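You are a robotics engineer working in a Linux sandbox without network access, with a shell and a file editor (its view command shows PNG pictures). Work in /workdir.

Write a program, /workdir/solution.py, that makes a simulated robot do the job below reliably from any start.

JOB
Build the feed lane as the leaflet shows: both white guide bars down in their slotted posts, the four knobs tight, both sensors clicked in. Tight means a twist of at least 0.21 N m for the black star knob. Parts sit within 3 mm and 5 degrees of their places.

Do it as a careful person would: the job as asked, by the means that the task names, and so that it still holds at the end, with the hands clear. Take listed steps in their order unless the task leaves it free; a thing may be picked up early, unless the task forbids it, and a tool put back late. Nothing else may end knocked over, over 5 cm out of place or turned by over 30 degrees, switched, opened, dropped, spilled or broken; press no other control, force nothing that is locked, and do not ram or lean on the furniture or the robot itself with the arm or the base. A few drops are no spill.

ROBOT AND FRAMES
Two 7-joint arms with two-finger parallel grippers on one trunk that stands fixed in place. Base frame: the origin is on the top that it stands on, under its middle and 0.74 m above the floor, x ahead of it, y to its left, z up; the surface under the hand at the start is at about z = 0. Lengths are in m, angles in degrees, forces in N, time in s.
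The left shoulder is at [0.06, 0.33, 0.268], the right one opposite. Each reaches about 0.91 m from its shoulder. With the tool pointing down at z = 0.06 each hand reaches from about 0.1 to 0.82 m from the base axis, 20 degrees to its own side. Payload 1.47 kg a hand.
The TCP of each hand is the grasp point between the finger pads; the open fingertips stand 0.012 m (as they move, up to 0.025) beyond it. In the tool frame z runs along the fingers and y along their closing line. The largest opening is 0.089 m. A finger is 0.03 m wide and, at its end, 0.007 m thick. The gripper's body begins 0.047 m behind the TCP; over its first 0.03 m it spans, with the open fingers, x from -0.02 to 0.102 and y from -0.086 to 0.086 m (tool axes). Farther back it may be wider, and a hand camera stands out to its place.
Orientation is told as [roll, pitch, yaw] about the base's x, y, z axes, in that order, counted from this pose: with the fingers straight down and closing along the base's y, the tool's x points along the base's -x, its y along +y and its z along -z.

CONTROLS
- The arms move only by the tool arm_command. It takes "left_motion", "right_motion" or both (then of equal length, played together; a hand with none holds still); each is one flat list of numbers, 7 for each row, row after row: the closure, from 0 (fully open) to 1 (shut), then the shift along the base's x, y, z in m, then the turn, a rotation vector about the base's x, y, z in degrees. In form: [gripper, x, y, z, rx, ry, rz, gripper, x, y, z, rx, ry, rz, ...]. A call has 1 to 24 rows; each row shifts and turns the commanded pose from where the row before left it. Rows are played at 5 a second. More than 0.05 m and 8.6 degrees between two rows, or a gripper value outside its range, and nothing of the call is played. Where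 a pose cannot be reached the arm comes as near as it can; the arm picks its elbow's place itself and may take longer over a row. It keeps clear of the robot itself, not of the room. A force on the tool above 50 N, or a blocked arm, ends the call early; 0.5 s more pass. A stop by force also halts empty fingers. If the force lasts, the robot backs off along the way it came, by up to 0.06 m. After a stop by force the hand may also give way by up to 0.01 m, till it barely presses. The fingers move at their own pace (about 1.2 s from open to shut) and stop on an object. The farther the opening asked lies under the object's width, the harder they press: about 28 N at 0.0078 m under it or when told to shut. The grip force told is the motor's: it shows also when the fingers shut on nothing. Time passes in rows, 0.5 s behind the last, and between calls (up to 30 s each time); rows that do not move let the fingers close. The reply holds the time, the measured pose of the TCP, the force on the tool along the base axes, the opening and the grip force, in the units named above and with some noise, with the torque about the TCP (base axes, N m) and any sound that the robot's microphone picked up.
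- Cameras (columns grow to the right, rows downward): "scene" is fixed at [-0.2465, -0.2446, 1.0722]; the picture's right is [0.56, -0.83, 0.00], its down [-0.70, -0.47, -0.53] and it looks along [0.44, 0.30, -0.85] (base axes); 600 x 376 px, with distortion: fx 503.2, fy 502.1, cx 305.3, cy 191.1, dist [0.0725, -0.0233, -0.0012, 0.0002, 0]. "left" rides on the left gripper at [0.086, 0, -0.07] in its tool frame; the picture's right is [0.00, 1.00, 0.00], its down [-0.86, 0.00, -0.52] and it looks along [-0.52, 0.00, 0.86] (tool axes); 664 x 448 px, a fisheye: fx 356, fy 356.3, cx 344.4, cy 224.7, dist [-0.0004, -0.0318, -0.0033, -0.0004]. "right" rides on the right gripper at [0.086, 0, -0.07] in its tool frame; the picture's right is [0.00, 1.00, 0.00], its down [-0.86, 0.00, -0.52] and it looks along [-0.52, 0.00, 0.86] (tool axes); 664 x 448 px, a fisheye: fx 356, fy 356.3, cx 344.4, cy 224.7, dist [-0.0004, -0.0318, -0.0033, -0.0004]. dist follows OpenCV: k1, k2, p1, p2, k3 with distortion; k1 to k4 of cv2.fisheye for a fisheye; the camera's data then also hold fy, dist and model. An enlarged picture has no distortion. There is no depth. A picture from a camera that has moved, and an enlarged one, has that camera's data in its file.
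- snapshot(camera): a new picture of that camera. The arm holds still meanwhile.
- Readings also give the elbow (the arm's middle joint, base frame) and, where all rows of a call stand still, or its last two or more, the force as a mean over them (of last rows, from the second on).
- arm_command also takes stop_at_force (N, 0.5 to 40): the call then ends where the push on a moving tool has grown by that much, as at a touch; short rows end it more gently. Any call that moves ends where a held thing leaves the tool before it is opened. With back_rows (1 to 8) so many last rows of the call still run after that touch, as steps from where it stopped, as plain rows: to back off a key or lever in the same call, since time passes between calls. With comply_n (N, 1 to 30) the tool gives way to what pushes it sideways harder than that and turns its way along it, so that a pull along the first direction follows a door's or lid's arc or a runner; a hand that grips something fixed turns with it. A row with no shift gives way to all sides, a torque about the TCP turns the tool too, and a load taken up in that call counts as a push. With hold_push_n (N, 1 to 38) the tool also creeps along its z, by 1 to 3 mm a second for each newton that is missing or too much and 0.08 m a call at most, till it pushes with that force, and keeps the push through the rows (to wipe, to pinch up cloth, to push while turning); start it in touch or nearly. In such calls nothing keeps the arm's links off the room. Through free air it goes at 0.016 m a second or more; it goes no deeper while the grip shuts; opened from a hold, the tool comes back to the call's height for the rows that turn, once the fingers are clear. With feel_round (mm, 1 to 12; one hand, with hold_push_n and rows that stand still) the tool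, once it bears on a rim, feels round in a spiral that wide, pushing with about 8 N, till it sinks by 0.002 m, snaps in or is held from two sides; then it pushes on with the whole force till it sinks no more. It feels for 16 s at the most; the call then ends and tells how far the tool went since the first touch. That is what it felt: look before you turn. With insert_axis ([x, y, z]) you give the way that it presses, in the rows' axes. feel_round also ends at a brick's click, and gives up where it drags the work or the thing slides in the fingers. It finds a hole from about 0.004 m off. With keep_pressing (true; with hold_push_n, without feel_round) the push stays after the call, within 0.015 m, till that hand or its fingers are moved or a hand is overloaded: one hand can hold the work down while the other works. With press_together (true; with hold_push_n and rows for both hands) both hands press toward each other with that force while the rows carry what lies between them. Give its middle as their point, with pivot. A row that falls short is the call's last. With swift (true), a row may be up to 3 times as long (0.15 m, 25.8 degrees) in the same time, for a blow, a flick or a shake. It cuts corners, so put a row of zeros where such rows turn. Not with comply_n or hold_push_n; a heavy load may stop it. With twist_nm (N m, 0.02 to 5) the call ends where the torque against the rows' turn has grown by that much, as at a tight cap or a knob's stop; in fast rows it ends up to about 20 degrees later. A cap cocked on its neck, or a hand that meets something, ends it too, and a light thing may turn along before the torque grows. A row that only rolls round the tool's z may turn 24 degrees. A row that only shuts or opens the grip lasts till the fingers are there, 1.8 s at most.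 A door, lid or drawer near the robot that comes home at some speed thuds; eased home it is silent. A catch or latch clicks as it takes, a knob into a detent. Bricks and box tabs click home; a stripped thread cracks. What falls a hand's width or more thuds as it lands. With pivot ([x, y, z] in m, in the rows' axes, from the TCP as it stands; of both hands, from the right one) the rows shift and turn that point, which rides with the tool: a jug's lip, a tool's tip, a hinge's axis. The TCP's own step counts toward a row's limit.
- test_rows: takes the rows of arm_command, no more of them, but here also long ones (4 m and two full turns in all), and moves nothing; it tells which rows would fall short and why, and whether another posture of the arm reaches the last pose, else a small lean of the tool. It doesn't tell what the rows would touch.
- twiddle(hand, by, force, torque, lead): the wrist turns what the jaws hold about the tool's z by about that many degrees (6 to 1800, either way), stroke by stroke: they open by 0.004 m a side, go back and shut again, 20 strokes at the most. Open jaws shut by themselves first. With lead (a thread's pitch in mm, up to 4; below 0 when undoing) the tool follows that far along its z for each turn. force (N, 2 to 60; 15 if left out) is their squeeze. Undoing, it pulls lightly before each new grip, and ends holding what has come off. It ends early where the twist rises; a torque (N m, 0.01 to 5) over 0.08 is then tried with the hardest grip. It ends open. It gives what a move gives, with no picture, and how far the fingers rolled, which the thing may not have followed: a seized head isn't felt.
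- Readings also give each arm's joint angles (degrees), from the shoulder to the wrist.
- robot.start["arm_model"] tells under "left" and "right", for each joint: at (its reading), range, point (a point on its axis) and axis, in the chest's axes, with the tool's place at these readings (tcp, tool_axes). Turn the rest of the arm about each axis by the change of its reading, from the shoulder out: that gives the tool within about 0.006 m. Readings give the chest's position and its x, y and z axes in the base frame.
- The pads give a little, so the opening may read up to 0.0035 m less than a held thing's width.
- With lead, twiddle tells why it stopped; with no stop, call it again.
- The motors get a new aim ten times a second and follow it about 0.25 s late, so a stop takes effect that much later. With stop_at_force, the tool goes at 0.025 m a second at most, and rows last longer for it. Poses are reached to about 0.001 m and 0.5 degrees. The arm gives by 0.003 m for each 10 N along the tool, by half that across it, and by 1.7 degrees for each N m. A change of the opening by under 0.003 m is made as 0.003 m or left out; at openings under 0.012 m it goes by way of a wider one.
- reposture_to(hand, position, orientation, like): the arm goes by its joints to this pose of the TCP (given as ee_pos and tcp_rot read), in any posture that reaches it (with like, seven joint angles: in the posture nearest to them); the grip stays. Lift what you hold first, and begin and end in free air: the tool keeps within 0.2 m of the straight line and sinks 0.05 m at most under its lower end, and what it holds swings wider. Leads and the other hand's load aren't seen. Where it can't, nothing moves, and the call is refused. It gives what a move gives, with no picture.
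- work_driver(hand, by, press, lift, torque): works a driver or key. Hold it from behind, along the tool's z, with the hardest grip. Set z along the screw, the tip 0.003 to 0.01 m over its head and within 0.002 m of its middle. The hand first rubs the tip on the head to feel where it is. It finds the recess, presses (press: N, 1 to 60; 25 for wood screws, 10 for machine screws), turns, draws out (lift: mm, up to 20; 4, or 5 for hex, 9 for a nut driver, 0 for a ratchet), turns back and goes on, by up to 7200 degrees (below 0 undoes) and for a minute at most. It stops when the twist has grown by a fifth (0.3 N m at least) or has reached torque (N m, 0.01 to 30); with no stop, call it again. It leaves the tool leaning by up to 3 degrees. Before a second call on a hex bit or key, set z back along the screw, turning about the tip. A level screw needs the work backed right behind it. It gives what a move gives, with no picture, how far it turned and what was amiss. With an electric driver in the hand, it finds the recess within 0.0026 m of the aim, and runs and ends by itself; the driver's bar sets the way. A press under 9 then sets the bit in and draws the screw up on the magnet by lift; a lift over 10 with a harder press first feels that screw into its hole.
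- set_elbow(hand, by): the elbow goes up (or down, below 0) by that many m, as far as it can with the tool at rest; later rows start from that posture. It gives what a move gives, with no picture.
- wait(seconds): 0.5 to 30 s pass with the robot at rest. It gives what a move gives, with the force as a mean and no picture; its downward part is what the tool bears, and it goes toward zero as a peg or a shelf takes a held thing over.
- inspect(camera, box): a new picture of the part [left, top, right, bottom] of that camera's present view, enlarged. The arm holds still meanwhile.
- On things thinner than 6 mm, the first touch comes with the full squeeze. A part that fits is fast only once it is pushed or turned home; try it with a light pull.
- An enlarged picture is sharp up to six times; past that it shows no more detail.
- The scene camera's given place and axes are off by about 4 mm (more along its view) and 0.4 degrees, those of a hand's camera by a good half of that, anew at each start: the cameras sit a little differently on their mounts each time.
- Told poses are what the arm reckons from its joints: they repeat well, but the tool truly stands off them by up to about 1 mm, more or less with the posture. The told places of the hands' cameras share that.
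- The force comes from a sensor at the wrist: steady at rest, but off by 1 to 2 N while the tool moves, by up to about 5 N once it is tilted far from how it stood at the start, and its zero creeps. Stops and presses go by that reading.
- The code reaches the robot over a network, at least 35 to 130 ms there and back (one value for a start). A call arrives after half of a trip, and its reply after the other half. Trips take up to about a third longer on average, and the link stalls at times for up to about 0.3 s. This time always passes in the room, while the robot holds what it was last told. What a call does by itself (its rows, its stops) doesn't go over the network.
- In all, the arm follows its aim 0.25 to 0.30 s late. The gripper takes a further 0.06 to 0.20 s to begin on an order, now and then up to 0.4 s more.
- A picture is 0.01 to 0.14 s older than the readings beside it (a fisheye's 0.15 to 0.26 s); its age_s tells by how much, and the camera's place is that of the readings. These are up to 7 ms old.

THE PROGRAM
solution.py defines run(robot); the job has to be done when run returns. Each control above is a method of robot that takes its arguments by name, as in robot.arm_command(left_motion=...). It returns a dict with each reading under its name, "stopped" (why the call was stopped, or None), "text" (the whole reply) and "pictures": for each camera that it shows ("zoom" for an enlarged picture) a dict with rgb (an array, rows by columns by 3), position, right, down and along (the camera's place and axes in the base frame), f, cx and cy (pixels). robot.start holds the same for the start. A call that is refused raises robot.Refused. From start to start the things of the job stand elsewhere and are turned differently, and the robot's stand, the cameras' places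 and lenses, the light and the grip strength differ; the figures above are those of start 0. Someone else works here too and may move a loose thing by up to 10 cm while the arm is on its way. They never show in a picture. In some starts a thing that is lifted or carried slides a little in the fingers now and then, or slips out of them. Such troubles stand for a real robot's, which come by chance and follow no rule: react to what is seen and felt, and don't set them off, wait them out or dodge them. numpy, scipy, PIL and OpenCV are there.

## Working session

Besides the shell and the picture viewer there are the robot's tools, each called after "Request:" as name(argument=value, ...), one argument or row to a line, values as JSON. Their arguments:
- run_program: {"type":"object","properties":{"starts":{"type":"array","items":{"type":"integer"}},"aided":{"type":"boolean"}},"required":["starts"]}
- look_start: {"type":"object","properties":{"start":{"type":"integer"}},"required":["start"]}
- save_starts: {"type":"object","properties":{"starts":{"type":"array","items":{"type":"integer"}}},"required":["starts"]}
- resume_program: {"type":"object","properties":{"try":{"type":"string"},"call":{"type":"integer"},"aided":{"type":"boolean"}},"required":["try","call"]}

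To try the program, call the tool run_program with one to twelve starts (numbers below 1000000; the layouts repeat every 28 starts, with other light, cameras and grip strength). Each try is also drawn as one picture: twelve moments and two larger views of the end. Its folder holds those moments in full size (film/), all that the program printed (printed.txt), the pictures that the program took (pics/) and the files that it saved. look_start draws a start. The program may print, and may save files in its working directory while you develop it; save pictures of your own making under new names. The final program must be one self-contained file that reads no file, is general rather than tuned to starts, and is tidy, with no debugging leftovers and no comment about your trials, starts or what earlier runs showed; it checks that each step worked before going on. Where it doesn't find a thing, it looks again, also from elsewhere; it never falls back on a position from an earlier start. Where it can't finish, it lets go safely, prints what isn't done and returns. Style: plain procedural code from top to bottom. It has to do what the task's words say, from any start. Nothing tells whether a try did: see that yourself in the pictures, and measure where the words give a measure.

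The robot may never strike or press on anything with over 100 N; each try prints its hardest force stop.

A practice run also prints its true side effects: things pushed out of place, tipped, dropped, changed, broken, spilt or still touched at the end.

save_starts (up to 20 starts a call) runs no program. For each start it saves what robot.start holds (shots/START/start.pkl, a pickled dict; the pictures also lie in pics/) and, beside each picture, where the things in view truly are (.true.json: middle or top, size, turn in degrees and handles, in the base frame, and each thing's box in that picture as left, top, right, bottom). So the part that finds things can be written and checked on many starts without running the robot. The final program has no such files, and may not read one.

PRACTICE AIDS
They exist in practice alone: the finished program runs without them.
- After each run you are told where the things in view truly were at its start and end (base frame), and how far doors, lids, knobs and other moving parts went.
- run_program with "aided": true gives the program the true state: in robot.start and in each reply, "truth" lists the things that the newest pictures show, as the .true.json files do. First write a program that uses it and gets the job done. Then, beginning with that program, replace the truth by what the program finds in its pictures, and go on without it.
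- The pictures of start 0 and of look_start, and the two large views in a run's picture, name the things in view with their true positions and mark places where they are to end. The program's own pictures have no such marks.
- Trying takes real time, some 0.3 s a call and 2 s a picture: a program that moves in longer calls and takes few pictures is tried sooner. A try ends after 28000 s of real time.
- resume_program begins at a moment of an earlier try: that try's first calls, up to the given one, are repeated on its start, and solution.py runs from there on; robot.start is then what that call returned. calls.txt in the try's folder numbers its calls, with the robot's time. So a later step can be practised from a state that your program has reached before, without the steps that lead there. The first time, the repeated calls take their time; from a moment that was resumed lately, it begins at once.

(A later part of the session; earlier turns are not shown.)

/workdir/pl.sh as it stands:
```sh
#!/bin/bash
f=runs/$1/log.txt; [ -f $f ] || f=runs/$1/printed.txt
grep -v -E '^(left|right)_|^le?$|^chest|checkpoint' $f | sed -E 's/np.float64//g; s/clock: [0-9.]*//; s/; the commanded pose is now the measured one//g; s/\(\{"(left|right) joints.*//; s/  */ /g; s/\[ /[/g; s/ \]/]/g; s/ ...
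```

```bash
cd /workdir; cat src/i_work.py
```

```text
# ------------------------------------------------------------------ picking up and setting down

def feel_toward(hand, T, push, step):
    """A straight move that ends at a touch; tells whether it did."""
    touched = bool(play(hand, rows_through(hand, [T], step, 2) + still(hand), stop_at_force=push))
    check_hold(hand)
    return touched


def press(hand, push, rows=(), **options):
    """Creeps straight down until the tool pushes that hard, and keeps the push through the rows."""
    stopped = play(hand, still(hand, 2) + list(rows), hold_push_n=push, insert_axis=[0, 0, -1], **options)
    log("  pressed", push, options or "", (stopped or "")[:70], force(hand), extras())  # dbg
    check_hold(hand)


def slipped(hand):
    return bool(cell.held[hand]) and finger_gap(hand) < cell.held[hand].grasp.width - 0.006


def check_hold(hand):
    if slipped(hand):
        raise Trouble(f"the {cell.held[hand].kind} slipped out of the fingers")


def locate(part, pictures, slack):
    """Corrects a loose part's pose from close pictures; raises Trouble if it is not there any more."""
    spread = np.maximum(rest_spread(part.kind, part.pose, slack), (0, 0, 0.001, 0, 0, 0))
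    if part.kind == "sensor":
        spread[3:5] = 3 if part.pose[2, 2] < 0.9 else 0.5
    if part.kind == "bar" and slack < 0.002:        # from close by its ends are out of sight
        spread[0] = 0.0001
    frame = flat(*part.pose[:3, 3], yaw_of(part.pose))
    fit = refit(SHAPES[part.kind], part.pose, pictures, known_things(part), spread, 40, frame)
    log("locate", part.kind, carry(inv(frame), fit.pose[:3, 3]) * 1000, turn_between(part.pose, fit.pose), fit.support, fit.shares[:2], fit.doubt[:3] * 1000)  # dbg
    keep(pictures, "locate", part.kind, fit.pose)  # dbg
    if fit.support < max(0.75 * BELIEF[part.kind][1], 0.2) or fit.shares[:2].min() < 0.12:
        forget(part)
        raise Trouble(f"the {part.kind} is not where it was seen")
    part.pose = fit.pose


def look_again(hand, part):
    """Makes sure of a part, and of what lies round it, from where the hand hovers."""
    play(hand, still(hand))
    picture = snapshot(hand)
    try:
        locate(part, [picture], 0.003)
    finally:
        notice(picture)


def pick(part, route):
    hand, grasp = route.hand, route.move.grasp
    go_to(route)
    cell.closure[hand] = 1 - route.move.gap / FULL_GAP
    look_again(hand, part)
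    move = pick_move(part, grasp, part.pose, route.move.skew)
    if not move:
        raise Trouble(f"there is no room round the {part.kind}")
    start, out, tool, *lifts = move.poses[1:]
    cell.closure[hand] = 1 - move.gap / FULL_GAP
    glide(hand, start, raised(out, 0.025))
    locate(part, [enlargement(hand, corners_of(part.kind, part.pose))], 0.001)
    tool, back = as_gripped(part.kind, part.pose, grasp, move.skew) @ grasp.tool, apart(out, tool)[0]
    if hand_room([tcp(hand), backed(tool, back), tool], hand_spheres(move.gap), move.boxes) < 0:
        raise Trouble(f"there is no room round the {part.kind}")
    if feel_toward(hand, backed(tool, back), 5, 0.005) or feel_toward(hand, tool, 5, 0.005):
        forget(part)
        raise Trouble(f"the fingers met something on the way to the {part.kind}")
    offset, idle = carry(inv(tcp(hand)), tool[:3, 3]), torque(hand)
    set_gap(hand, grasp.width - 0.01)
    part.pose = as_gripped(part.kind, part.pose, grasp, move.skew)
    play(hand, still(hand, 2))
    log("grip", finger_gap(hand) * 1000, offset * 1000, force(hand))  # dbg
    if not -0.004 < finger_gap(hand) - grasp.width < 0.003:
        forget(part)
        raise Trouble(f"the fingers did not close on the {part.kind} as expected")
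    if part.kind == "strip" and abs(finger_gap(hand) - grasp.width) > 0.001:        # it is 2 mm wider than high
        part.pose = part.pose @ pose(turn=(-90 if fallen(part.kind, part.pose) else 90, 0, 0))
        raise Trouble("the strip lies on another side than it seemed")
    if part.kind in ("strip", "block", "bridge"):       # long things may have been moved lengthwise in the meantime
        locate(part, [snapshot(hand)], 0.001)
    part.grip, part.grasp, cell.held[hand] = pose(offset * (1, 0, 1)) @ inv(grasp.tool), grasp, part
    tool, *lifts = (nudged(tcp(hand), (T - move.tool)[:3, 3]) for T in (move.tool, *lifts))
    glide(hand, lifts[0], step=0.005)
    if part.kind == "bar" and norm(torque(hand) - idle) > 0.2:
        glide(hand, tool, step=0.005)
        forget(part)
        raise Trouble("the bar was not taken by its middle")
    glide(hand, *lifts[1:], step=0.02)
    check_hold(hand)


def shove(part, route):
    """Pushes a part over the bench with the shut fingers, and looks where it went."""
    hand, (_, out, tool, end, *_) = route.hand, route.move.poses
    go_to(route)
    cell.setbacks.append(cell.trying)
    glide(hand, out)
    if not feel_toward(hand, tool, 5, 0.005):
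        jammed = feel_toward(hand, end, 8, 0.004)
        log("pushed", jammed, (tcp(hand)[:3, 3] - tool[:3, 3]) * 1000, force(hand))  # dbg
        glide(hand, nudged(tcp(hand), 0.004 * unit((tool - end)[:3, 3])))
    forget(part)
    rise(hand)
    survey([part.kind], everywhere=False)


def measure_grip(hand, pictures):
    """Corrects the pose of the held part in the fingers, where it may have slid or turned."""
    part = cell.held[hand]
    form, things, tool = SHAPES[part.kind], known_things(part), tcp(hand)
    lengthwise = 0.02 if part.kind == "bar" else 1      # the ends of a held bar are out of sight
    fits = [refit(form, tool @ part.grip, pictures, things, (lengthwise * slide, 0.0005, slide, 0.3, turn, 0.3), starts, tool)
            for slide, turn, starts in ((0.001, 1, 24), (0.005, 6, 100))]
    fit = fits[1] if fits[1].support > fits[0].support + 0.05 and fits[1].evidence > fits[0].evidence else fits[0]
    change = inv(tool) @ fit.pose @ inv(part.grip)
    log("in hand", change[:3, 3] * 1000, turn_between(np.eye(4), change), np.array([f.support for f in fits]), fit.shares[:3])  # dbg
    keep(pictures, "grip", part.kind, fit.pose)  # dbg
    part.grip = inv(tool) @ fit.pose


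def hover(hand, goal, height, more=()):
    """Holds the part that high over the goal, and measures how it sits in the fingers from pictures that also cover
    more points; gives the pictures. If it has turned far, the arm's way is planned anew."""
    part = cell.held[hand]
    for _ in range(3):
        glide(hand, raised(goal @ inv(part.grip), height))
        pictures = [snapshot(hand), enlargement(hand, np.vstack([corners_of(part.kind, place_of(part)), *more]))]
        measure_grip(hand, pictures)
        if apart(inv(part.grip), part.grasp.tool)[1] < 10:
            return pictures
        log("turned in the fingers")  # dbg
        part.grasp = SimpleNamespace(tool=inv(part.grip), width=part.grasp.width)
        rise(hand)
        bring(hand, [goal])
    raise Trouble(f"the {part.kind} keeps turning in the fingers")


def let_go(hand):
    part = cell.held[hand]
    part.pose = place_of(part)
    set_gap(hand, part.grasp.width + 0.008)
    cell.held[hand] = None
    rise(hand)


def rise(hand):
    """Draws the hand up until it, and what it holds, is over everything on the bench.
    It steps aside first if the robot itself is in the way."""
    part, gripper = cell.held[hand], present_gripper(hand)
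    if cleared(tcp(hand), gripper)[2, 3] < tcp(hand)[2, 3] + 0.015:
        return
    glide(hand, raised(tcp(hand), 0.02) if part else backed(tcp(hand), 0.04), step=0.01, slack=0.025)
    ways = [[cleared(tcp(hand), gripper)]]
    for length, heading in product((0.025, 0.05), range(0, 360, 45)):
        aside = nudged(tcp(hand), length * flat(yaw=heading)[:3, 0])
        if hand_room([tcp(hand), aside, cleared(aside, gripper)], gripper, obstacles(part)) > 0.002:
            ways.append([aside, cleared(aside, gripper)])
    glide(hand, *next((way for way in ways if passable(hand, way)), ways[0]), step=0.01 if part else 0.03, slack=0.012)


def bring(hand, goals):
    """Carries the held part over one of the goals, and tells which."""
    part = cell.held[hand]
    moves = filter(None, (place_move(part, part.grasp, goal) for goal in goals))
    options = [(move.cost + strain(hand, move) + apart(tcp(hand), move.tool)[1] / 200, hand, (move,)) for move in moves]
    routes = easiest(options, 80)
    if not routes:
        raise Trouble(f"the {part.kind} cannot be brought to its place")
    go_to(routes[0])
    check_hold(hand)
    return routes[0].move.goal


def set_down(hand, goals):
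    """Puts the held part on the bench at one of the goals."""
    part, goal = cell.held[hand], bring(hand, goals)
    for height in (place_of(part)[2, 3] - goal[2, 3], 0.04):
        hover(hand, goal, height)
    tool = goal @ inv(part.grip)
    if feel_toward(hand, raised(tool, 0.012), 5, 0.005):
        raise Trouble(f"something lies where the {part.kind} was to be put")
    feel_toward(hand, raised(tool, -0.015), 3, 0.002)
    log("set down", (tcp(hand)[:3, 3] - tool[:3, 3]) * 1000)  # dbg
    let_go(hand)
    part.pose = goal


# ------------------------------------------------------------------ fitting

# How far above its seat a part can first meet what it goes on or into.
ENTRY = {"strip": 0.005, "block": 0.005, "post": 0.134, "bar": 0.1, "bridge": 0.029, "knob": 0.009, "sensor": 0.024}
# How high a part may still seem to stand when it is down; the pockets are only 5 mm deep.
SEATED = {"strip": 0.0012, "block": 0.0022, "post": 0.0022, "bar": 0.006, "bridge": 0.004, "knob": 0.0035, "sensor": 0.004}
# The least edge support at which a part counts as seen on its seat.
ON_SEAT = {"strip": 0.5, "block": 0.46, "post": 0.28, "bar": 0.55, "bridge": 0.43, "knob": 0.3, "sensor": 0.3}
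THREAD = 0.008      # how far a knob goes down as it is screwed on
TWIST, SWING = 0.35, 30     # N m to which a knob is tightened; degrees to each side of a stroke by hand


def measure_base(kind, pictures, near):
    """The shift that takes what a part goes on from where it is known to where these pictures show it."""
    form, T, things = PLATE, cell.plate, known_things()[1:]
    if kind == "sensor":
        bridge = min((p for p in cell.parts if p.kind == "bridge"), key=lambda p: norm(p.pose[:3, 3] - near))
        form, T, things = SHAPES["bridge"], bridge.pose, known_things(bridge)
    fit = refit(form, T, pictures, things, (0.001, 0.001, 0.001, 0.1, 0.1, 0.2), 40, pose(near))
    shift = fit.pose @ inv(T)
    log("base", (carry(shift, near) - near) * 1000, turn_between(np.eye(4), shift), fit.support, fit.doubt[:3] * 1000)  # dbg
    keep(pictures, "plate", "bridge" if kind == "sensor" else "plate", fit.pose)  # dbg
    return shift if fit.support > 0.25 else np.eye(4)


def line_up(hand, goal):
    """Looks at the held part and at its place, and brings it just over the entry. Gives the tool's pose for the goal."""
    part = cell.held[hand]
    entry = ENTRY[part.kind]
    mouth = carry(goal, (0, 0, entry - SHAPES[part.kind].half[2]))
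    pictures = hover(hand, goal, entry + 0.025, mouth + 0.03 * BOX_CORNERS[:4] * (1, 1, 0))
    if part.kind != "bar":          # a held bar hides the plate
        goal = measure_base(part.kind, pictures, mouth) @ goal
    tool = goal @ inv(part.grip)
    glide(hand, raised(tool, entry + 0.008), step=0.01)
    return tool


def height_over(hand, tool):
    return tcp(hand)[2, 3] - tool[2, 3]


def work_down(hand, goal):
    """Lowers the held part until it bears at the goal, feeling round wherever it catches."""
    kind = cell.held[hand].kind
    for _ in range(4):
        tool = line_up(hand, goal)
        if not feel_toward(hand, raised(tool, ENTRY[kind] - 0.02), 4, 0.002) and ENTRY[kind] > 0.016:
            feel_toward(hand, raised(tool, -0.01), 5, 0.004)
        log("sank", height_over(hand, tool) * 1000, force(hand))  # dbg
        before = np.inf
        while height_over(hand, tool) < before - 0.002:
            before = height_over(hand, tool)
            for push, options in ((5, {}), (10, {"feel_round": 4})):
                press(hand, push, **options)
                log("  at", (tcp(hand)[:3, 3] - tool[:3, 3]) * 1000)  # dbg
                if height_over(hand, tool) < SEATED[kind]:
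                    return
        glide(hand, raised(tcp(hand), ENTRY[kind] + 0.012 - height_over(hand, tool)), step=0.008, slack=0.02)
    raise Trouble(f"the {kind} does not go in")


def lower_bar(hand, goal):
    """Lowers a bar into both slots. An end that lands on its post twists the wrist; the bar is then moved away from it."""
    entry, stride, last = ENTRY["bar"], 0.002, 0
    for _ in range(7):
        tool = line_up(hand, goal)
        idle = torque(hand)
        glide(hand, raised(tool, entry - 0.004), step=0.002)
        lever = np.cross((0, 0, 1), torque(hand) - idle) @ goal[:3, 0]
        log("bar lever", lever, torque(hand) - idle, force(hand))  # dbg
        if abs(lever) < 0.13:
            for _ in range(7):
                feel_toward(hand, raised(tcp(hand), -0.008 - height_over(hand, tool)), 7, 0.004)
                log("sank", height_over(hand, tool) * 1000, force(hand), torque(hand) - idle)  # dbg
                if height_over(hand, tool) < SEATED["bar"]:
                    return
                glide(hand, nudged(tcp(hand), 0.001 * unit(force(hand) * (1, 1, 0))))
            break
        stride, last = stride / 2 if lever * last < 0 else stride, lever
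        goal = goal @ pose((-stride * np.sign(lever), 0, 0))
        glide(hand, raised(tcp(hand), entry + 0.015 - height_over(hand, tool)), step=0.008)
    raise Trouble("the bar does not go in")


def shows_colour(picture, kind, T):
    """Whether the top of a part at pose T has the part's colour, as far as the picture shows it."""
    form, eye = SHAPES[kind], picture.pose[:3, 3]
    marks = rectangle(-0.006, 0, 0.008, 0.01) if kind == "post" else CORNERS * np.maximum(0.4 * form.half, form.half - 0.008)[:2]
    pixels = to_top_view(eye, carry(T, np.c_[marks, np.full(4, form.half[2])]))[None]
    colours, free = colour_maps(picture)
    return not colours or (sample(np.float32(free & ~colours[form.colour]), pixels) > 0.5).sum() < 2


def check_seat(hand, part, goal):
    """Looks whether a part that was let go sits at the goal, and raises Trouble if not."""
    corners = corners_of(part.kind, goal)
    views = [[snapshot(hand), enlargement(hand, corners)]]
    if part.kind in ("strip", "block", "post"):     # whether it is down in its pocket shows only from the side
        sides = [goal[:3, 3] + way * tcp(hand)[:3, 1] for way in (0.13, -0.13)]
        if any(aim_camera(hand, side, 0.27, yaws_near(present_yaw(hand))) for side in sides):
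            views.append([snapshot(hand), enlargement(hand, corners)])
    for view in views:
        back = inv(measure_base(part.kind, view, goal[:3, 3]))
        for picture in view:
            picture.pose, picture.fingers = back @ picture.pose, [(form, back @ T) for form, T in picture.fingers]
    pictures = sum(views, [])
    fit = refit(SHAPES[part.kind], goal, pictures, known_things(part), (0.001, 0.001, 0.003, 1, 1, 0.5), 60)
    shift, angle = fit.pose[:3, 3] - goal[:3, 3], apart(goal, fit.pose)[1]
    log("seat", part.kind, shift * 1000, turn_between(goal, fit.pose), fit.support, fit.doubt[:3] * 1000)  # dbg
    keep(pictures, "after", part.kind, fit.pose)  # dbg
    # An empty seat shares many edges with an angular part.
    coloured = SHAPES[part.kind].spins or all(shows_colour(view[0], part.kind, fit.pose) for view in views)
    if fit.support < ON_SEAT[part.kind] or not coloured:
        forget(part)
        raise Trouble(f"the {part.kind} is not on its seat")
    if part.kind == "strip":        # one end may ride on the pocket's rim
        shift[2] += SHAPES["strip"].half[0] * abs(fit.pose[2, 0])
    if norm(shift[:2]) > 0.003 or shift[2] > SEATED[part.kind] + 0.0008 or angle > 5:
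        part.pose = fit.pose if part.seat is None else goal
        raise Trouble(f"the {part.kind} does not sit right")


def fit_in(hand, goals, seat):
    """Puts the held part on its seat. Knobs and sensors have yet to be made fast after that."""
    part, goal = cell.held[hand], bring(hand, goals)
    resting = raised(goal, THREAD) if part.kind == "knob" else goal
    cell.heard = ""
    try:
        (lower_bar if part.kind == "bar" else work_down)(hand, resting)
    except Trouble:
        play(hand, still(hand, 4))
        if not slipped(hand):       # a part that slips out here may well drop into its seat
            raise
        log("slipped over the seat")  # dbg
    let_go(hand)
    check_seat(hand, part, resting)
    part.pose, part.seat, part.fast = goal, seat, part.kind != "knob" and (part.kind != "sensor" or "snap" in cell.heard)


def twiddle_down(hand):
    """Screws a knob down by rolling the wrist; tells whether it got tight."""
    top = tcp(hand)
    for _ in range(6):
        stopped = call("twiddle", hand=hand, by=1800, force=20, torque=TWIST, lead=1.25)
        cell.aim[hand] = tcp(hand)
        log("twiddle", stopped, height_over(hand, top) * 1000, joints(hand), extras())  # dbg
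        if stopped or height_over(hand, top) < -THREAD - 0.003:
            break
    return "twist" in (stopped or "")


def swing_down(hand, gap):
    """Screws a knob down by swinging the hand, which may be tilted, round it; tells whether it got tight."""
    def rows(opening, angle=0, count=1):
        return [[1 - opening / FULL_GAP, 0, 0, 0, 0, 0, angle / count]] * count

    for stroke in range(45):
        stopped = play(hand, rows(gap) + rows(gap, 2 * SWING if stroke else SWING, 8) + rows(gap) + rows(0.015)) or \
            play(hand, rows(0.015, -2 * SWING, 12), twist_nm=TWIST)
        if stopped:
            log("stroke", stroke, stopped[:80], finger_gap(hand) * 1000, torque(hand), force(hand))  # dbg
            return "torque grew" in stopped
    return False


def tighten(part):
    """Turns a knob that sits on its stud until it is down on the bridge and tight."""
    route = plan_reach(part, -0.008, 0.042, (0, 15, -15, 25, -25), SWING)
    hand, tool = route.hand, route.move.tool
    log("reach", hand, slant_of(tool), route.cost, route.way[-1])  # dbg
    go_to(route)
    set_gap(hand, route.move.gap)
    upright = slant_of(tool) < 5
    if feel_toward(hand, raised(tool, 0.01 * upright), 5, 0.005):
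        raise Trouble("the fingers met something on the way to the knob")
    tight = upright and twiddle_down(hand) or swing_down(hand, route.move.gap)
    set_gap(hand, route.move.gap)
    glide(hand, raised(tcp(hand), -height_over(hand, route.move.poses[0])), step=0.01, slack=0.02)
    check_seat(hand, part, part.pose)
    if not tight:
        raise Trouble("the knob is not tight yet")
    part.fast = True


def click_in(part):
    """Presses on a sensor that sits in its bridge until it snaps in."""
    route = plan_reach(part, SHAPES["sensor"].half[2], 0)
    hand, tool = route.hand, route.move.tool
    go_to(route)
    glide(hand, raised(tool, 0.012))
    feel_toward(hand, raised(tool, -0.004), 3, 0.002)
    log("touch", height_over(hand, tool) * 1000, force(hand), extras())  # dbg
    for push in (28, 37):
        if "snap" not in cell.heard:
            press(hand, push)
            log("  at", (tcp(hand)[:3, 3] - tool[:3, 3]) * 1000)  # dbg
    glide(hand, route.move.poses[0], step=0.01, slack=0.02)
    check_seat(hand, part, part.pose)
    if "snap" not in cell.heard:
        raise Trouble("the sensor did not click")
    part.fast = True


# ------------------------------------------------------------------ the job

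def open_seats(kind):
    taken = [part.seat for part in cell.parts if part.kind == kind]
    return sorted(((n, cell.plate @ T) for n, T in enumerate(seats(kind)) if n not in taken), key=lambda s: s[1][1, 3])


def move_out(part, seat, most_cost=np.inf, keep_out=()):
    """Takes a part to a better place on the bench, and stands it up if it has fallen; tells whether there was a way."""
    toppled = fallen(part.kind, part.pose)
    plan = plan_righting(part, seat) if toppled else plan_relay(part, seat, keep_out)
    if not plan or plan.cost > most_cost:
        return False
    log("relay", part.kind, plan.route.hand, part.pose[:3, 3], plan.goals[0][:3, 3], plan.goals[0][2, 2], slant_of(plan.route.move.tool), plan.cost)  # dbg
    pick(part, plan.route)
    set_down(plan.route.hand, plan.goals)
    if toppled:
        forget(part)
        survey([part.kind], everywhere=False)
    return True


def slide_out(part):
    route = plan_push(part)
    if route:
        log("push", part.kind, route.hand, part.pose[:3, 3], (route.move.poses[3] - route.move.tool)[:3, 3], route.move.tool[:3, 2], slant_of(route.move.tool), route.cost)  # dbg
        shove(part, route)
    return bool(route)


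def near(kind, T, part, distance):
    return room_for(kind, T, [(part.pose, SHAPES[part.kind].half)]) < distance


def clear_round(kind, spots, within=0.06):
    """Moves away one of the other parts that crowd a part of this kind at these poses; tells whether it did."""
    boxes = [(T, SHAPES[kind].half + within) for T in spots]
    crowd = sorted(((room_for(p.kind, p.pose, boxes), p) for p in loose() if p.kind in ORDER and p.kind != kind), key=lambda c: c[0])
    return any(move_out(part, open_seats(part.kind)[0][1], keep_out=boxes)
               for room, part in crowd if room < 0 and open_seats(part.kind))


def fit_next(kind):
    """Brings one more part of a kind to its seat, or nearer to it, or clears what is in its way."""
    survey([kind, *cell.lost], everywhere=False)
    for _ in range(2):
        survey([kind], everywhere=not loose(kind))
    if not loose(kind):
        raise Impasse(f"no further {kind} is to be seen")
    parts, places = sorted(loose(kind), key=lambda part: part.pose[1, 3]), open_seats(kind)
    pairs = [(part, (seat, T)) for part, (seat, T) in list(zip(parts, places)) + list(product(parts, places))
             if not any(near(kind, T, p, 0.002) for p in loose() if p is not part)]
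    for part, (seat, T) in pairs:
        plan = not fallen(kind, part.pose) and plan_fitting(part, part.pose, T)
        if plan and plan.route.cost > 4 and move_out(part, T, plan.cost - 3):
            return
        if plan:
            log("plan", kind, plan.route.hand, part.pose[:3, 3], seat, slant_of(plan.route.move.tool), plan.cost)  # dbg
            pick(part, plan.route)
            fit_in(plan.route.hand, plan.goals, seat)
            return
    if not (any(move_out(part, T) for part, (_, T) in pairs) or any(slide_out(part) for part in parts) or
            clear_round(kind, [part.pose for part in parts] + [T for _, T in places]) or
            clear_round(kind, [part.pose for part in parts], 0.15)):
        cell.setbacks, cell.trying = [], None
        for part in parts:
            part.sure = False
        raise Trouble(f"no {kind} can be reached")


def clear_ahead(kind):
    """Moves away a later part that the growing lane would put out of reach; tells whether all is clear."""
    for part in loose():
        if part.sure and part.kind in ORDER[ORDER.index(kind) + 1:] and \
                room_for(part.kind, part.pose, cell.fixed[1:2]) < 0.15 and not at_its_turn(can_take, part, part.pose):
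            log("ahead", part.kind, part.pose[:3, 3])  # dbg
            if move_out(part, open_seats(part.kind)[0][1]) or slide_out(part) or \
                    any(clear_round(part.kind, [part.pose], within) for within in (0.06, 0.15)):
                return False
    return True


def recover(put_back):
    """After a trouble: brings both hands up, empty. What they hold goes to a free place, or back to where it was."""
    for hand in HANDS:
        part = cell.held[hand]
        play(hand, still(hand, 4))
        if slipped(hand):
            forget(part)
        if not cell.held[hand] and finger_gap(hand) > (1 - cell.closure[hand]) * FULL_GAP + 0.002:
            set_gap(hand, finger_gap(hand) + 0.009)
        rise(hand)
        if cell.held[hand]:
            set_down(hand, ([] if put_back else free_poses(part, tcp(hand)[:3, 3])) or [part.pose])


def attempt(step, *arguments):
    """Runs a step and, if it goes wrong, says why and makes the hands free again."""
    for action, given in [(step, arguments)] + [(recover, [put_back]) for put_back in (False, False, True, False, True)]:
        cell.trying = None
        try:
            return action(*given)
        except Trouble as trouble:
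            print(f"Trouble: {trouble}.")
            cell.setbacks += [cell.trying] if cell.trying else []
    raise Impasse("the hands could not be made free")


def setup(robot):
    cell.robot, cell.reply, cell.rng = robot, robot.start, np.random.default_rng(0)
    cell.parts, cell.lost, cell.lost_at, cell.setbacks, cell.trying, cell.heard = [], {}, None, [], None, ""
    cell.arms = {hand: build_arm(hand) for hand in HANDS}
    cell.mast = np.vstack([beads(*c) for c in MAST_CAPSULES])
    cell.closure = {hand: 0.0 for hand in HANDS}
    cell.held = {hand: None for hand in HANDS}
    cell.aim = {hand: tcp(hand) for hand in HANDS}
    cell.mount = {hand: np.eye(4) for hand in HANDS}
    cell.camera_place = {hand: carry(inv(tcp(hand)), robot.start["pictures"][hand]["position"]) for hand in HANDS}
    cell.lens = {hand: read_picture(hand, robot.start["pictures"][hand]) for hand in HANDS}
    # Until the plate is found, the leaflet and the walls are taken to be as near as they can be.
    cell.fixed = [box((0.44, -2, 0), (0.7, 2, 0.3))]
    cell.bench = np.array([(-0.1, -0.9), (0.66, 0.9)])
    cell.wall_x, cell.wall_y = 0.66, min(-0.48, (present_spheres("right")[0] @ (0, 1, 0, -1)).min() - 0.02)


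def still_to_do(kind):
    return COUNTS[kind] - sum(part.fast for part in cell.parts if part.kind == kind)


def build():
    for kind in ORDER:
        for _ in range(8 if kind in ("post", "bar") else 0):
            if attempt(clear_ahead, kind):
                break
        for _ in range(4 * COUNTS[kind] + 8):
            waiting = [part for part in cell.parts if part.seat is not None and not part.fast]
            checkpoint() if still_to_do(kind) else 0  # dbg
            if waiting:
                attempt(tighten if waiting[0].kind == "knob" else click_in, waiting[0])
            elif still_to_do(kind):
                attempt(fit_next, kind)
        if still_to_do(kind):
            raise Impasse(f"not every {kind} could be fitted")


def stand_back():
    """Empties the hands and takes them up, clear of the lane."""
    for hand, side in zip(HANDS, (1, -1)):
        if cell.held[hand]:
            play(hand, rows_through(hand, [raised(tcp(hand), -tcp(hand)[2, 3])], 0.005, 2), stop_at_force=3)
            let_go(hand)
        rise(hand)
        aim_camera(hand, np.array([0.35, 0.35 * side, 0]), 0.5, yaws_near(present_yaw(hand)))


def run(robot):
    setup(robot)
    for steps in ((find_plate, calibrate, lambda: survey(COUNTS), build), (stand_back,)):
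        try:
            for step in steps:
                step()
        except (Trouble, Impasse) as trouble:
            print(f"Stopped: {trouble}.")
    undone = [f"{still_to_do(kind)} of {COUNTS[kind]} {kind}s" for kind in ORDER if still_to_do(kind)]
    print("Not fitted: " + ", ".join(undone) + "." if undone else "The feed lane is built.")
```

```bash
cd /workdir; cat src/f_find.py src/g_parts.py
```

```text
# ------------------------------------------------------------------ finding things

BOX_CORNERS = np.array([(x, y, z) for z in (-1, 1) for x, y in CORNERS])
TOP_VIEW = 520      # pixels across a picture that is redrawn as seen straight down, 45 degrees to each side


def to_top_view(eye, points):
    rays = np.asarray(points) - eye
    return (rays[..., :2] / np.maximum(-rays[..., 2:], 0.005) + 1) * TOP_VIEW / 2


def paint(mask, pixels, value):
    cv2.fillConvexPoly(mask, cv2.convexHull(np.round(16 * np.clip(pixels, -9999, 9999)).astype(np.int32)), value, shift=4)


def colour_maps(picture):
    """The picture redrawn as seen straight down: where each colour is, judged against the brown
    of the bench, and where the robot leaves the view free."""
    eye = picture.pose[:3, 3]
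    slopes = np.arange(TOP_VIEW) * 2 / TOP_VIEW - 1
    ground = eye + eye[2] * np.dstack([*np.meshgrid(slopes, slopes), np.full((TOP_VIEW, TOP_VIEW), -1)])
    pixels = project(picture, ground)
    free = (sample(np.ones(picture.rgb.shape[:2], np.float32), pixels) > 0.99).astype(np.uint8)
    for *middle, radius in picture.spheres:
        if norm(middle - eye) > radius + 0.014 and middle[2] < eye[2] - radius:
            paint(free, to_top_view(eye, middle + 1.1 * radius * BALL), 0)
    for form, T in picture.fingers:
        paint(free, to_top_view(eye, carry(T, BOX_CORNERS * form.half)), 0)
    free &= ((ground[..., :2] > cell.bench[0] - 0.03) & (ground[..., :2] < cell.bench[1] + 0.02)).all(axis=2)
    red, green, blue = np.log(sample(cv2.GaussianBlur(picture.rgb, (0, 0), 0.6), pixels) + 4).transpose(2, 0, 1)
    tones = np.dstack([red - blue, green - (red + blue) / 2, (red + green + blue) / 3])
    brown = tones[(free > 0) & (np.abs(tones[..., 0] - 0.5) < 0.4) & (np.abs(tones[..., 1]) < 0.15)]
    if len(brown) < 2000:
        return {}, free
    brown = brown[brown[:, 0] > np.percentile(brown[:, 0], 80) - 0.14]
    warm, green, light = (tones - np.median(brown, axis=0)).transpose(2, 0, 1)
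    grey = (warm > -0.8) & (warm < -0.15) & (np.abs(green) < 0.2)
    brass = (warm > 0.3) & (green > 0.15)
    pale = (warm > -0.8) & (np.abs(green) < 0.2) & (light > 0) & (warm < -0.15 + 0.2 * np.maximum(light - 0.4, 0))
    return {"green": (green > 0.3) & (warm < 0.2), "blue": (warm < -0.9) & (green < 0.3), "red": (warm > 0.5) & (green < -0.3),
            "orange": (warm > 0.75) & (green > -0.3) & ~brass, "brass": brass, "grey": grey, "light": pale,
            "dark": grey & (light < 0.3) | brass}, free


BALL = unit(np.vstack([BOX_CORNERS, np.eye(3), -np.eye(3)]).astype(float))


def fallen(kind, T):
    """Whether a thing at pose T has to be stood up before it can be fitted."""
    return kind != "sensor" and T[2, 2] < 0.75


def outline_points(kind, T):
    """Points that span a thing, and points that span the piece of it which is sure to show its colour."""
    if kind == "sensor":
        cap = [(*p, z) for p in circle(0, 0, 0.0105)[::3] for z in (0.002, 0.027)]
        return carry(T, cap + [(*p, -0.027) for p in circle(0, 0, 0.0105)[::3]]), carry(T, cap)
    if kind == "knob":
        steps = ((0.0155, 0), (0.0155, 0.011), (0.01, -0.012))[:3 if fallen(kind, T) else 2]
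        points = carry(T, [(*p, z) for radius, z in steps for p in circle(0, 0, radius)[::3]])
        return points, points
    corners = carry(T, BOX_CORNERS * SHAPES[kind].half)
    corners[:, 2] = np.maximum(corners[:, 2], 0)
    if kind == "post" and not fallen(kind, T):
        return corners, carry(T, np.c_[rectangle(-0.006, 0, 0.014, 0.017), np.full(4, SHAPES[kind].half[2])])
    return corners, corners[np.argsort(corners[:, 2])[4:]] if kind in ("post", "bar") else corners


def match_outline(kind, T, eye, evidence, window):
    """Slides a thing's outline, as seen at pose T, over a window of the evidence (1 for its colour,
    -1 for another, 0 for unknown); gives the best score and pose."""
    whole, sure = (to_top_view(eye, p) for p in outline_points(kind, T))
    corner = np.floor(whole.min(axis=0)) - 5
    masks = np.zeros((2, *(np.ceil(whole.max(axis=0)) + 6 - corner).astype(int)[::-1]), np.uint8)
    paint(masks[0], whole - corner, 1)
    paint(masks[1], sure - corner, 1)
    ring = cv2.dilate(masks[0], np.ones((9, 9), np.uint8)) - masks[0]
    template = (masks[1] / max(masks[1].sum(), 1) - ring / ring.sum()).astype(np.float32) / 2
    size = tuple(int(v) for v in np.array(template.shape[::-1]) + 2 * window)
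    patch = cv2.warpAffine(evidence, np.c_[np.eye(2), window - corner], size)
    _, score, _, at = cv2.minMaxLoc(cv2.matchTemplate(patch, template, cv2.TM_CCORR))
    return score, nudged(T, (*((np.array(at) - window) * 2 / TOP_VIEW * (eye[2] - outline_points(kind, T)[1][:, 2].mean())), 0))


def over_plate(point):
    return (np.abs(carry(inv(cell.plate), point)[:2]) < PLATE.half[:2]).all()


def suggestions(picture, kind, things):
    """For each patch of the right colour that no known thing explains: poses worth a closer test."""
    if picture.colours is None:
        picture.colours = colour_maps(picture)
    form, eye, (colours, free) = SHAPES[kind], picture.pose[:3, 3], picture.colours
    if not colours:
        return
    free, bare = free.copy(), free.copy()
    for known, T in things:
        outline = to_top_view(eye, np.maximum(carry(T, BOX_CORNERS * (known.half + 0.002)), (-9, -9, 0)))
        paint(bare, outline, 0)
        if form.colour in ("dark", "grey") or known.colour not in ("dark", "grey"):
            paint(free, outline, 0)
    evidence = np.where(colours[form.colour], free, -1.0 * free).astype(np.float32)
    count, _, boxes, middles = cv2.connectedComponentsWithStats(
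        cv2.morphologyEx((evidence > 0).astype(np.uint8), cv2.MORPH_OPEN, np.ones((3, 3), np.uint8)))
    for box, middle in zip(boxes[1:], middles[1:]):
        found = []
        for rest in form.rests + form.falls * (kind in cell.lost):
            sure = outline_points(kind, rest)[1]
            ray = np.array([*(middle * 2 / TOP_VIEW - 1), -1])
            spot = eye + (eye[2] - sure[:, 2].mean()) * ray
            area = cv2.contourArea(cv2.convexHull(to_top_view(eye, sure - sure.mean(axis=0) + spot).astype(np.float32)))
            on_plate = kind != "plate" and over_plate(spot)
            if box[4] < 0.3 * area or on_plate and kind not in cell.lost:
                continue
            spot -= on_plate * ray * (BAR_TOP if kind == "bridge" else PLATE_TOP)
            span, sectors, step = (1, 1, 1) if form.spins and abs(rest[2, 2]) > 0.9 else YAW_SEARCH.get(kind, (180, 1, 4))
            window = int(min(max(box[2:4]) / 3 + 6, 60))
            for sector in np.arange(0, span, step).reshape(sectors, -1):
                turned = [flat(yaw=yaw) @ rest for yaw in sector]
                tries = [match_outline(kind, nudged(T, spot - outline_points(kind, T)[1].mean(axis=0)), eye, evidence, window)
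                         for T in turned]
                score, T = match_outline(kind, max(tries, key=lambda t: t[0])[1], eye, evidence, 6)
                if kind == "sensor" or kind == "knob" and fallen(kind, T):      # its metal end tells which way it lies
                    points, metal = (HUB, colours["brass"]) if kind == "knob" else (STEM, colours["grey"] | colours["light"])
                    score += 0.3 * sample(np.where(metal, bare, -0.5 * bare), to_top_view(eye, carry(T, points))[None]).mean()
                found.append((score, T))
        found = [(score, T) for score, T in found if score > 0.45]
        if found:
            yield found


STEM = np.array([(0, y, z) for y in np.linspace(-0.006, 0.006, 5) for z in np.linspace(-0.025, -0.006, 8)])
HUB = np.array([(*p, -0.0095) for p in circle(0, 0, 0.0075)])
YAW_SEARCH = {"post": (360, 4, 6), "sensor": (360, 24, 15), "knob": (360, 12, 15), "block": (180, 1, 6)}


def refit(form, T, pictures, things, spread=(0.003, 0.003, 0.0005, 0.2, 0.2, 3), starts=24, frame=None):
    """The pose near T at which the shape fits the pictures best. The spread of the shifts and turns
    counts along the axes of `frame`; if there is none, along the base's axes through T."""
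    frame = pose(T[:3, 3]) if frame is None else frame
    reach = 2.5 * (max(spread[:3]) + np.radians(max(spread[3:])) * min(form.span, 0.05) / 2)
    spread, fits = [*spread, 8][:7 if form.spins and len(form.spins) > 1 else 6], []
    for spin in form.spins or (0,):
        def place(v):
            return frame @ pose(v[:3], v[3:6]) @ inv(frame) @ T @ flat(yaw=spin + v[6:].sum())

        fits.append(fit_edges(form, pictures, place, spread, reach, things, starts))
    fit = max(fits, key=lambda f: f.support)
    if form.spins:
        fit.pose[:3, :3] = Rotation.align_vectors([fit.pose[:3, 2]], [T[:3, 2]])[0].as_matrix() @ T[:3, :3]
    return fit


def aim_camera(hand, point, distance, yaws):
    """Brings the hand's camera to where it sees the point from above; tells whether it could."""
    outward = (point - cell.arms[hand].points[0]) * (1, 1, 0)
    side = np.cross((0, 0, 1), unit(outward)) * (1 if norm(outward) < 0.4 else -1)
    boxes, routes = [(T, half + TRAVEL_ROOM) for T, half in travel_boxes()], []
    for slant, yaw in product((0, 15, 30), yaws):
        T = pose(point, slant * side) @ flat(yaw=yaw) @ DOWN @ pose((0.2 * distance - 0.086, 0, 0.07 - distance))
        route = plan_route(hand, SimpleNamespace(poses=[T], tool=T, gap=finger_gap(hand), boxes=boxes))
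        if route:
            middles, radii, owner = body_spheres(hand, route.way[:1], HOUSING)
            body = np.vstack([np.c_[middles[0], radii][owner < 7], other_spheres(hand, movable=True)])
            if not behind_spheres(point + 0.03 * BOX_CORNERS[:4], lens_at(hand, T).pose[:3, 3], body).any():
                routes.append(route)
                if route.cost < 1:
                    break
    for route in sorted((route for route in routes if route.cost < 5), key=lambda route: route.cost)[:2]:
        try:
            go_to(route, beads(point, route.move.tool[:3, 3], 0.07))
        except Trouble:
            continue
        play(hand, still(hand))
        return True
    return False


def yaws_near(yaw):
    return yaw + np.array([0, 40, -40, 80, -80, 130, -130, 180])


def present_yaw(hand):
    return yaw_of(tcp(hand) @ DOWN)


def hands_by_nearness(point):
    return sorted(HANDS, key=lambda hand: norm(point - cell.arms[hand].points[0]))


def view_from_above(point, distance, aside=(0, 0)):
    for hand in hands_by_nearness(point):
        if aim_camera(hand, point + (*aside, 0), distance, yaws_near(present_yaw(hand))):
            return snapshot(hand)
    return None


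def box(low, high):
    return pose(np.add(low, high) / 2), np.subtract(high, low) / 2


def find_plate():
    """Finds the base plate, and from it the bench, the walls and the leaflet's stand."""
    for x, y in ((0.27, 0.0), (0.3, 0.15), (0.3, -0.15), (0.2, 0.0), (0.35, 0.3), (0.35, -0.3)):
        picture = view_from_above(np.array([x, y, 0]), 0.5)
        for found in suggestions(picture, "plate", []) if picture else ():
            fit = refit(PLATE, max(found, key=lambda f: f[0])[1], [picture], [], (0.004, 0.004, 0.002, 0.3, 0.3, 2), 60)
            if fit.support > 0.25:
                set_plate(fit.pose)
                return
    raise Trouble("the base plate was not found")


def set_plate(T):
    x, y = T[:2, 3]
    cell.plate = flat(x, y, 0, np.degrees(np.arctan(T[1, 0] / T[0, 0])))
    cell.bench = np.array([(x - 0.37, y - 0.65), (x + 0.43, y + 0.65)])
    cell.wall_x, cell.wall_y = x + 0.445, y - 0.695
    cell.leaflet = pose((x + 0.227, y, 0), (0, 29.5, 0)) @ pose((0.07, 0, 0.158))
    cell.fixed = [(cell.leaflet, LEAFLET.half), (raised(cell.plate, PLATE_TOP / 2), PLATE.half * (1, 1, 0.5))]
    cell.fixed += [(cell.plate @ pose((*c, STUD_TOP / 2)), np.array([0.004, 0.004, STUD_TOP / 2])) for c in STUDS]


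def solve_mount(pictures):
    """How the camera truly sits on its mount, and where the plate is, from pictures of the plate
    that were taken with the hand turned different ways."""
    def expected(values, picture):
        return picture.pose @ inv(pose(values[:3], values[3:6])) @ inv(picture.pose) @ \
            nudged(cell.plate, (*values[6:8], 0), (0, 0, values[8]))

    def misfit(values):
        errors = [values[:3] / 0.003, values[3:6] / 0.25]
        for picture, T in fits:
            below, E = picture.pose[:3, 3] * (1, 1, 0), expected(values, picture)
            errors += [(carry(E @ inv(T), below) - below) / 0.0003, turn_between(T, E) / 0.06]
        return np.concatenate(errors)

    values = np.zeros(9)
    for spread, tries in ((0.003, 80), (0.001, 30)):
        fits = [refit(PLATE, expected(values, p), [p], [], [spread] * 3 + [100 * spread] * 3, tries) for p in pictures]
        fits = [(p, fit.pose) for p, fit in zip(pictures, fits) if fit.support > max(0.4, 0.8 * max(f.support for f in fits))]
        values = least_squares(misfit, values, loss="soft_l1", x_scale=[0.001] * 3 + [0.1] * 3 + [0.001, 0.001, 0.1]).x
    return pose(values[:3], values[3:6]), nudged(cell.plate, (*values[6:8], 0), (0, 0, values[8])), len(fits)


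# ------------------------------------------------------------------ keeping track of the parts

COUNTS = {"bar": 2, "strip": 2, "bridge": 2, "block": 1, "holder": 1, "post": 4, "sensor": 2, "knob": 4}
# The least colour score and edge support at which a thing counts as seen.
BELIEF = {"bar": (0.55, 0.55), "strip": (0.6, 0.55), "bridge": (0.5, 0.5), "block": (0.5, 0.45),
          "holder": (0.6, 0.46), "post": (0.5, 0.38), "sensor": (0.65, 0.1), "knob": (0.72, 0.25)}
# Where a camera is aimed beside a thing for a close look, and from how far.
CLOSE_VIEWS = [(0, 0, 0.3), (0.07, 0.07, 0.3), (-0.07, -0.07, 0.3), (0.07, -0.07, 0.3), (-0.07, 0.07, 0.3),
               (0, 0, 0.4), (0.13, 0, 0.36), (0, 0.13, 0.36), (0, -0.13, 0.36), (-0.13, 0, 0.36)]
LAYER = 0.16        # nothing on the bench but the leaflet is higher


def held_by(part):
    return next((hand for hand in HANDS if cell.held[hand] is part), None)


def place_of(part):
    return tcp(held_by(part)) @ part.grip if held_by(part) else part.pose


def known_things(*without):
    return [(PLATE, cell.plate), (LEAFLET, cell.leaflet)] + \
        [(SHAPES[part.kind], place_of(part)) for part in cell.parts if not any(part is w for w in without)]


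def obstacles(without=None):
    return cell.fixed + [(part.pose, SHAPES[part.kind].half) for part in cell.parts
                         if part is not without and not held_by(part)]


def travel_boxes():
    return [cell.fixed[0], box((-0.3, -2, 0), (1, 2, LAYER))]


def corners_of(kind, T):
    return carry(T, BOX_CORNERS * SHAPES[kind].half)


def filling(kind):
    """Spheres that fill a thing, in its own frame."""
    half = SHAPES[kind].half
    radius = half.min()
    steps = [np.linspace(radius - h, h - radius, int(np.ceil((h - radius) / radius)) + 1) for h in half]
    points = np.stack(np.meshgrid(*steps), axis=-1).reshape(-1, 3)
    return np.c_[points, np.full(len(points), radius)]


def load_spheres(kind, grip):
    spheres = filling(kind)
    return np.c_[carry(grip, spheres[:, :3]), spheres[:, 3]]


def present_gripper(hand):
    part = cell.held[hand]
    return hand_spheres(finger_gap(hand), load_spheres(part.kind, part.grip) if part else None)


def room_for(kind, T, boxes):
    """The gap between a thing at pose T and the nearest of the boxes."""
    spheres = filling(kind)
    return (box_gaps(carry(T, spheres[:, :3]), boxes) - spheres[:, 3]).min()


def loose(kind=None):
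    return [part for part in cell.parts if part.seat is None and not held_by(part) and kind in (None, part.kind)]


def forget(part):
    """Drops a part from what is known; the next search begins where it was."""
    cell.lost[part.kind], cell.lost_at = place_of(part), place_of(part)[:2, 3] - cell.plate[:2, 3]
    cell.parts = [p for p in cell.parts if p is not part]
    cell.held = {hand: None if held is part else held for hand, held in cell.held.items()}


def rest_spread(kind, T, slack):
    """How far a resting thing's pose may be from the expected one; what has fallen on the plate may lie askew."""
    lift, tilt = (0.004, 4) if over_plate(T[:3, 3]) else (0.0008, 1.5) if fallen(kind, T) else (0.0005, 0.2)
    return slack, slack, lift, tilt, tilt, 1 + 30 * slack / SHAPES[kind].span


def may_lean(kind):
    """Whether a thing of this kind may have come to lie askew, on or against something."""
    return kind in cell.lost and not SHAPES[kind].spins


def solids_beside(kind):
    return cell.fixed[:2] + [(p.pose, SHAPES[p.kind].half) for p in loose() if (kind, p.kind) != ("sensor", "holder")]


def candidates(picture, kind, closer=None):
    """The things of one kind that the picture shows and that are not known yet."""
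    form, things = SHAPES[kind], known_things()
    slack = 0.002 + 0.003 * picture.pose[2, 3]
    least_score, least_support = np.multiply(BELIEF[kind], (0.85, 0.75) if kind in cell.lost else 1)
    for found in suggestions(picture, kind, things):
        best, fits = max(score for score, _ in found), []
        for score, T in found:
            if score > max(best - 0.3 if kind == "sensor" else best - 0.2, least_score):
                spread = rest_spread(kind, T, slack)
                fit = refit(form, seated_in_holder(kind, T, picture), [closer or picture], things, spread, 12)
                fit.score = score
                most_doubt, most_overlap = (0.002, 0.008) if over_plate(T[:3, 3]) else (0.0012, 0.004)
                plausible = may_lean(kind) or fit.support + score > sum(BELIEF[kind]) and \
                    room_for(kind, fit.pose, solids_beside(kind)) > -most_overlap
                if plausible and fit.support > least_support and max(fit.doubt[:2]) < most_doubt:
                    fits.append(fit)
        if fits:
            yield max(fits, key=lambda fit: fit.support + 0.5 * fit.score)


def as_toppled(kind, T):
    """Of the poses in which a fallen post or block looks the same, the one with its top away from where it was lost."""
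    if kind not in ("post", "block") or kind not in cell.lost or not fallen(kind, T):
        return T
    away = T[:3, 3] - carry(cell.lost[kind], (0, 0, -0.05))
    return max((T @ pose(turn=(turn, 0, 0)) for turn in range(0, 360, 180 if kind == "post" else 90)),
               key=lambda A: A[:2, 2] @ away[:2])


def seated_in_holder(kind, T, picture):
    """A sensor that stands in the holder is higher than on the bench, so nearer to the camera."""
    for holder in loose("holder") if kind == "sensor" and T[2, 2] > 0.9 else ():
        if room_for(kind, T, [(holder.pose, SHAPES["holder"].half)]) < -0.013:
            toward = picture.pose[:3, 3] - carry(T, (0, 0, 0.02))
            return nudged(T, toward / toward[2] * 0.005)
    return T


def notice(picture, but=None):
    """Adds the things that are new in the picture."""
    for kind in COUNTS:
        for fit in candidates(picture, kind) if kind != but else ():
            log("new", kind, fit.pose[:3, 3], fit.score, fit.support)  # dbg
            sure = kind != "sensor" and kind not in cell.lost and fit.support > BELIEF[kind][1] + 0.04
            cell.parts.append(SimpleNamespace(kind=kind, pose=fit.pose, seat=None, fast=False, sure=sure))


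def fit_askew(kind, guesses, pictures):
    """The pose near one of the guesses, level or leaning, that fits pictures from several sides; None if none does."""
    form, things, fits = SHAPES[kind], known_things(), []
    for T in guesses:
        fits.append(refit(form, T, pictures, things, rest_spread(kind, T, 0.003)))
        fits[-1].support += 0.04
        for lean in [(0, 0, 0), *(20 * np.vstack([np.eye(3), -np.eye(3)])[np.tile(np.abs(T[2, :3]) < 0.75, 2)])]:
            start = T @ pose(turn=lean)
            start = raised(start, (corners_of(kind, T)[:, 2].min() - corners_of(kind, start)[:, 2].min()) * (form.span < 0.1))
            rough = refit(form, start, pictures, things, (0.006, 0.006, 0.008, 8, 8, 5), 100)
            fits.append(refit(form, rough.pose, pictures, things, (0.002, 0.002, 0.003, 3, 3, 2)))
    fits = [fit for fit in fits if room_for(kind, fit.pose, solids_beside(kind)) > -0.008 and
            corners_of(kind, fit.pose)[:, 2].min() > -0.004 and max(fit.doubt[:3]) < 0.0012]
    best = max(fits, key=lambda fit: fit.support * np.sqrt(fit.evidence), default=None)
    log("askew", kind, len(guesses), len(pictures), *([best.pose[:3, 3], best.pose[2, :3], best.support] if best else []))  # dbg
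    return best if best and best.support > BELIEF[kind][1] else None


def make_sure(part):
    """Looks at a doubtful part from close by: from above and, if need be, from its sides."""
    def middle(T):
        return outline_points(kind, T)[1].mean(axis=0)

    kind, form, leaning = part.kind, SHAPES[part.kind], may_lean(part.kind)
    spot, pictures, fits = middle(part.pose), [], []
    cell.parts = [p for p in cell.parts if p is not part]
    for *aside, distance in CLOSE_VIEWS:
        picture = view_from_above(spot, np.clip(3.2 * form.span, distance, 0.42), aside)
        if picture and len(visible_edges(picture, form, part.pose, known_things())[0]) > 0.15 * len(form.edges):
            pictures.append(picture)
            closer = enlargement(picture.hand, spot + max(form.span, 0.05) * BOX_CORNERS[:4] * (1, 1, 0))
            keep([picture, closer], "sure", kind, part.pose)  # dbg
            fits += [fit for fit in candidates(picture, kind, closer) if norm((middle(fit.pose) - spot)[:2]) < 0.05]
        if len(pictures) == 3 or fits and not leaning:
            break
    if leaning:
        guesses = [fit.pose for fit in fits] + [part.pose] + [part.pose @ pose(turn=(90, 0, 0))] * (kind == "strip")
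        fits = [fit_askew(kind, guesses, pictures)] if len(pictures) > 1 else []
    for fit in filter(None, fits):
        log("sure", kind, fit.pose[:3, 3], fit.pose[:3, 2], fit.support)  # dbg
        cell.parts.append(SimpleNamespace(kind=kind, pose=as_toppled(kind, fit.pose), seat=None, fast=False, sure=True))
    for picture in pictures[:1]:
        notice(picture, but=kind)


def missing():
    return [kind for kind, count in COUNTS.items() if sum(part.kind == kind for part in cell.parts) < count]


def survey(wanted, everywhere=True):
    """Looks where a thing was lost, then over the whole bench, then again from other places,
    until all things of the wanted kinds are known."""
    first = [(0.18, 0.15), (0.25, 0.42), (0.05, 0.42), (-0.12, 0.42), (-0.12, 0.15),
             (-0.12, -0.15), (0.18, -0.15), (0.25, -0.42), (0.05, -0.42), (-0.12, -0.42)]
    further = [(x, side * y) for side in (1, -1) for y in (0.0, 0.28, 0.55) for x in (0.3, 0.12, -0.03, -0.2)]
    views = [] if cell.lost_at is None else [(*cell.lost_at, 0.4)] + [(*(cell.lost_at + 0.08 * c), 0.34) for c in CORNERS]
    views += [(*p, 0.48) for p in first if everywhere] + [(*p, 0.34) for p in further if everywhere]
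    for view in views + [None]:
        for part in loose():
            if not part.sure and part.kind in wanted and not (view and set(missing()) & set(wanted)):
                make_sure(part)
        if not view or not set(missing()) & set(wanted):
            break
        picture = view_from_above(carry(cell.plate, (*view[:2], 0)), view[2])
        if picture:
            keep([picture], "survey", "plate", cell.plate)  # dbg
            notice(picture)
    cell.lost, cell.lost_at = {kind: T for kind, T in cell.lost.items() if kind in missing()}, None


def calibrate():
    """Finds how each hand's camera sits on its mount by looking at the plate from several sides."""
    for hand, side in zip(HANDS, (1, -1)):
        pictures = []
        for y, yaw in ((0.13, -70), (0.13, 70), (0.0, 0), (-0.13, 0)):
            point = carry(cell.plate, (0, side * y, PLATE_TOP))
            if aim_camera(hand, point, 0.33, yaws_near(yaw)[:5]):
                around = np.vstack([BOX_CORNERS[:4] * (0.085, 0.08, 0), BOX_CORNERS[4:] * (0.055, 0.04, 0.13)])
                pictures.append(enlargement(hand, point + around))
        cell.mount[hand], plate, used = solve_mount(pictures)
        log("mount", hand, cell.mount[hand][:3, 3] * 1000, plate[:3, 3], used)  # dbg
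        if used < 2:
            raise Trouble(f"the {hand} camera could not be calibrated")
        set_plate(plate)
```

```bash
cd /workdir; for s in 100 101 102 103 104 105 112 114 116 118 120 122; do echo "== $s"; ./pl.sh 032_start$s | grep -E ' seat ' | awk '{print $3, $(NF-3)}' | tr '\n' ';' ; echo; done; ./pl.sh 032_start112 | grep -E ' seat ' | head
```

```text
== 100
seat .652;seat .743;seat .463;seat .357;seat .403;seat .537;seat .527;seat .79;seat .752;seat .57;seat .683;seat .613;seat .595;seat .587;
== 101
seat .767;seat .562;seat .521;seat .439;seat .516;seat .463;seat .882;
== 102

== 103
seat .65;seat .672;seat .548;seat .414;seat .502;seat .606;
== 104
seat .713;seat .749;seat .479;seat .531;seat .386;seat .552;seat .449;seat .857;seat .862;seat .676;seat .591;seat .609;seat .552;seat .574;seat .552;seat .544;seat .526;
== 105
seat .772;seat .76;seat .503;seat .56;seat .334;seat .527;seat .494;seat .807;seat .85;seat .701;seat .653;seat .583;seat .53;seat .543;seat .545;seat .532;seat .579;seat .549;
== 112
seat .762;seat .778;seat .453;seat .433;seat .445;seat .44;seat .447;seat .448;seat .45;seat .429;seat .446;
== 114
seat .695;seat .745;seat .449;
== 116
seat .598;seat .765;seat .427;
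== 118
seat .749;seat .699;seat .47;seat .48;seat .555;seat .428;seat .399;seat .848;
== 120
seat .741;seat .69;seat .8;
== 122
seat .788;seat .722;seat .448;seat .472;seat .414;seat .456;seat .37;
[165 240s] seat strip [-.076 -.733 .09] [.03 -1.42 -.031] .762 [.12 .163 .206]
[200 283s] seat strip [.356 -.325 -.39] [-.04 .396 .061] .778 [.127 .148 .239]
[364 479s] seat block [.88 -.42 2.18] [-.245 .216 .155] .453 [.053 .074 .154]
[412 528s] seat block [.46 -.18 1.84] [-.408 -.015 -.077] .433 [.06 .075 .175]
[460 575s] seat block [.94 -.49 2.17] [-.305 .02 -.231] .445 [.052 .074 .157]
[508 623s] seat block [.94 -.05 2.21] [-.256 .227 .196] .44 [.054 .076 .162]
[556 669s] seat block [.83 -.5 2.19] [-.226 .246 -.246] .447 [.053 .075 .156]
[604 717s] seat block [.89 -.41 2.2] [-.186 .213 -.252] .448 [.051 .074 .153]
[652 766s] seat block [.38 -.46 2.08] [-.356 -.063 -.224] .45 [.052 .072 .158]
[700 815s] seat block [1.09 -.45 2.13] [-.349 -.105 -.079] .429 [.058 .078 .159]
```

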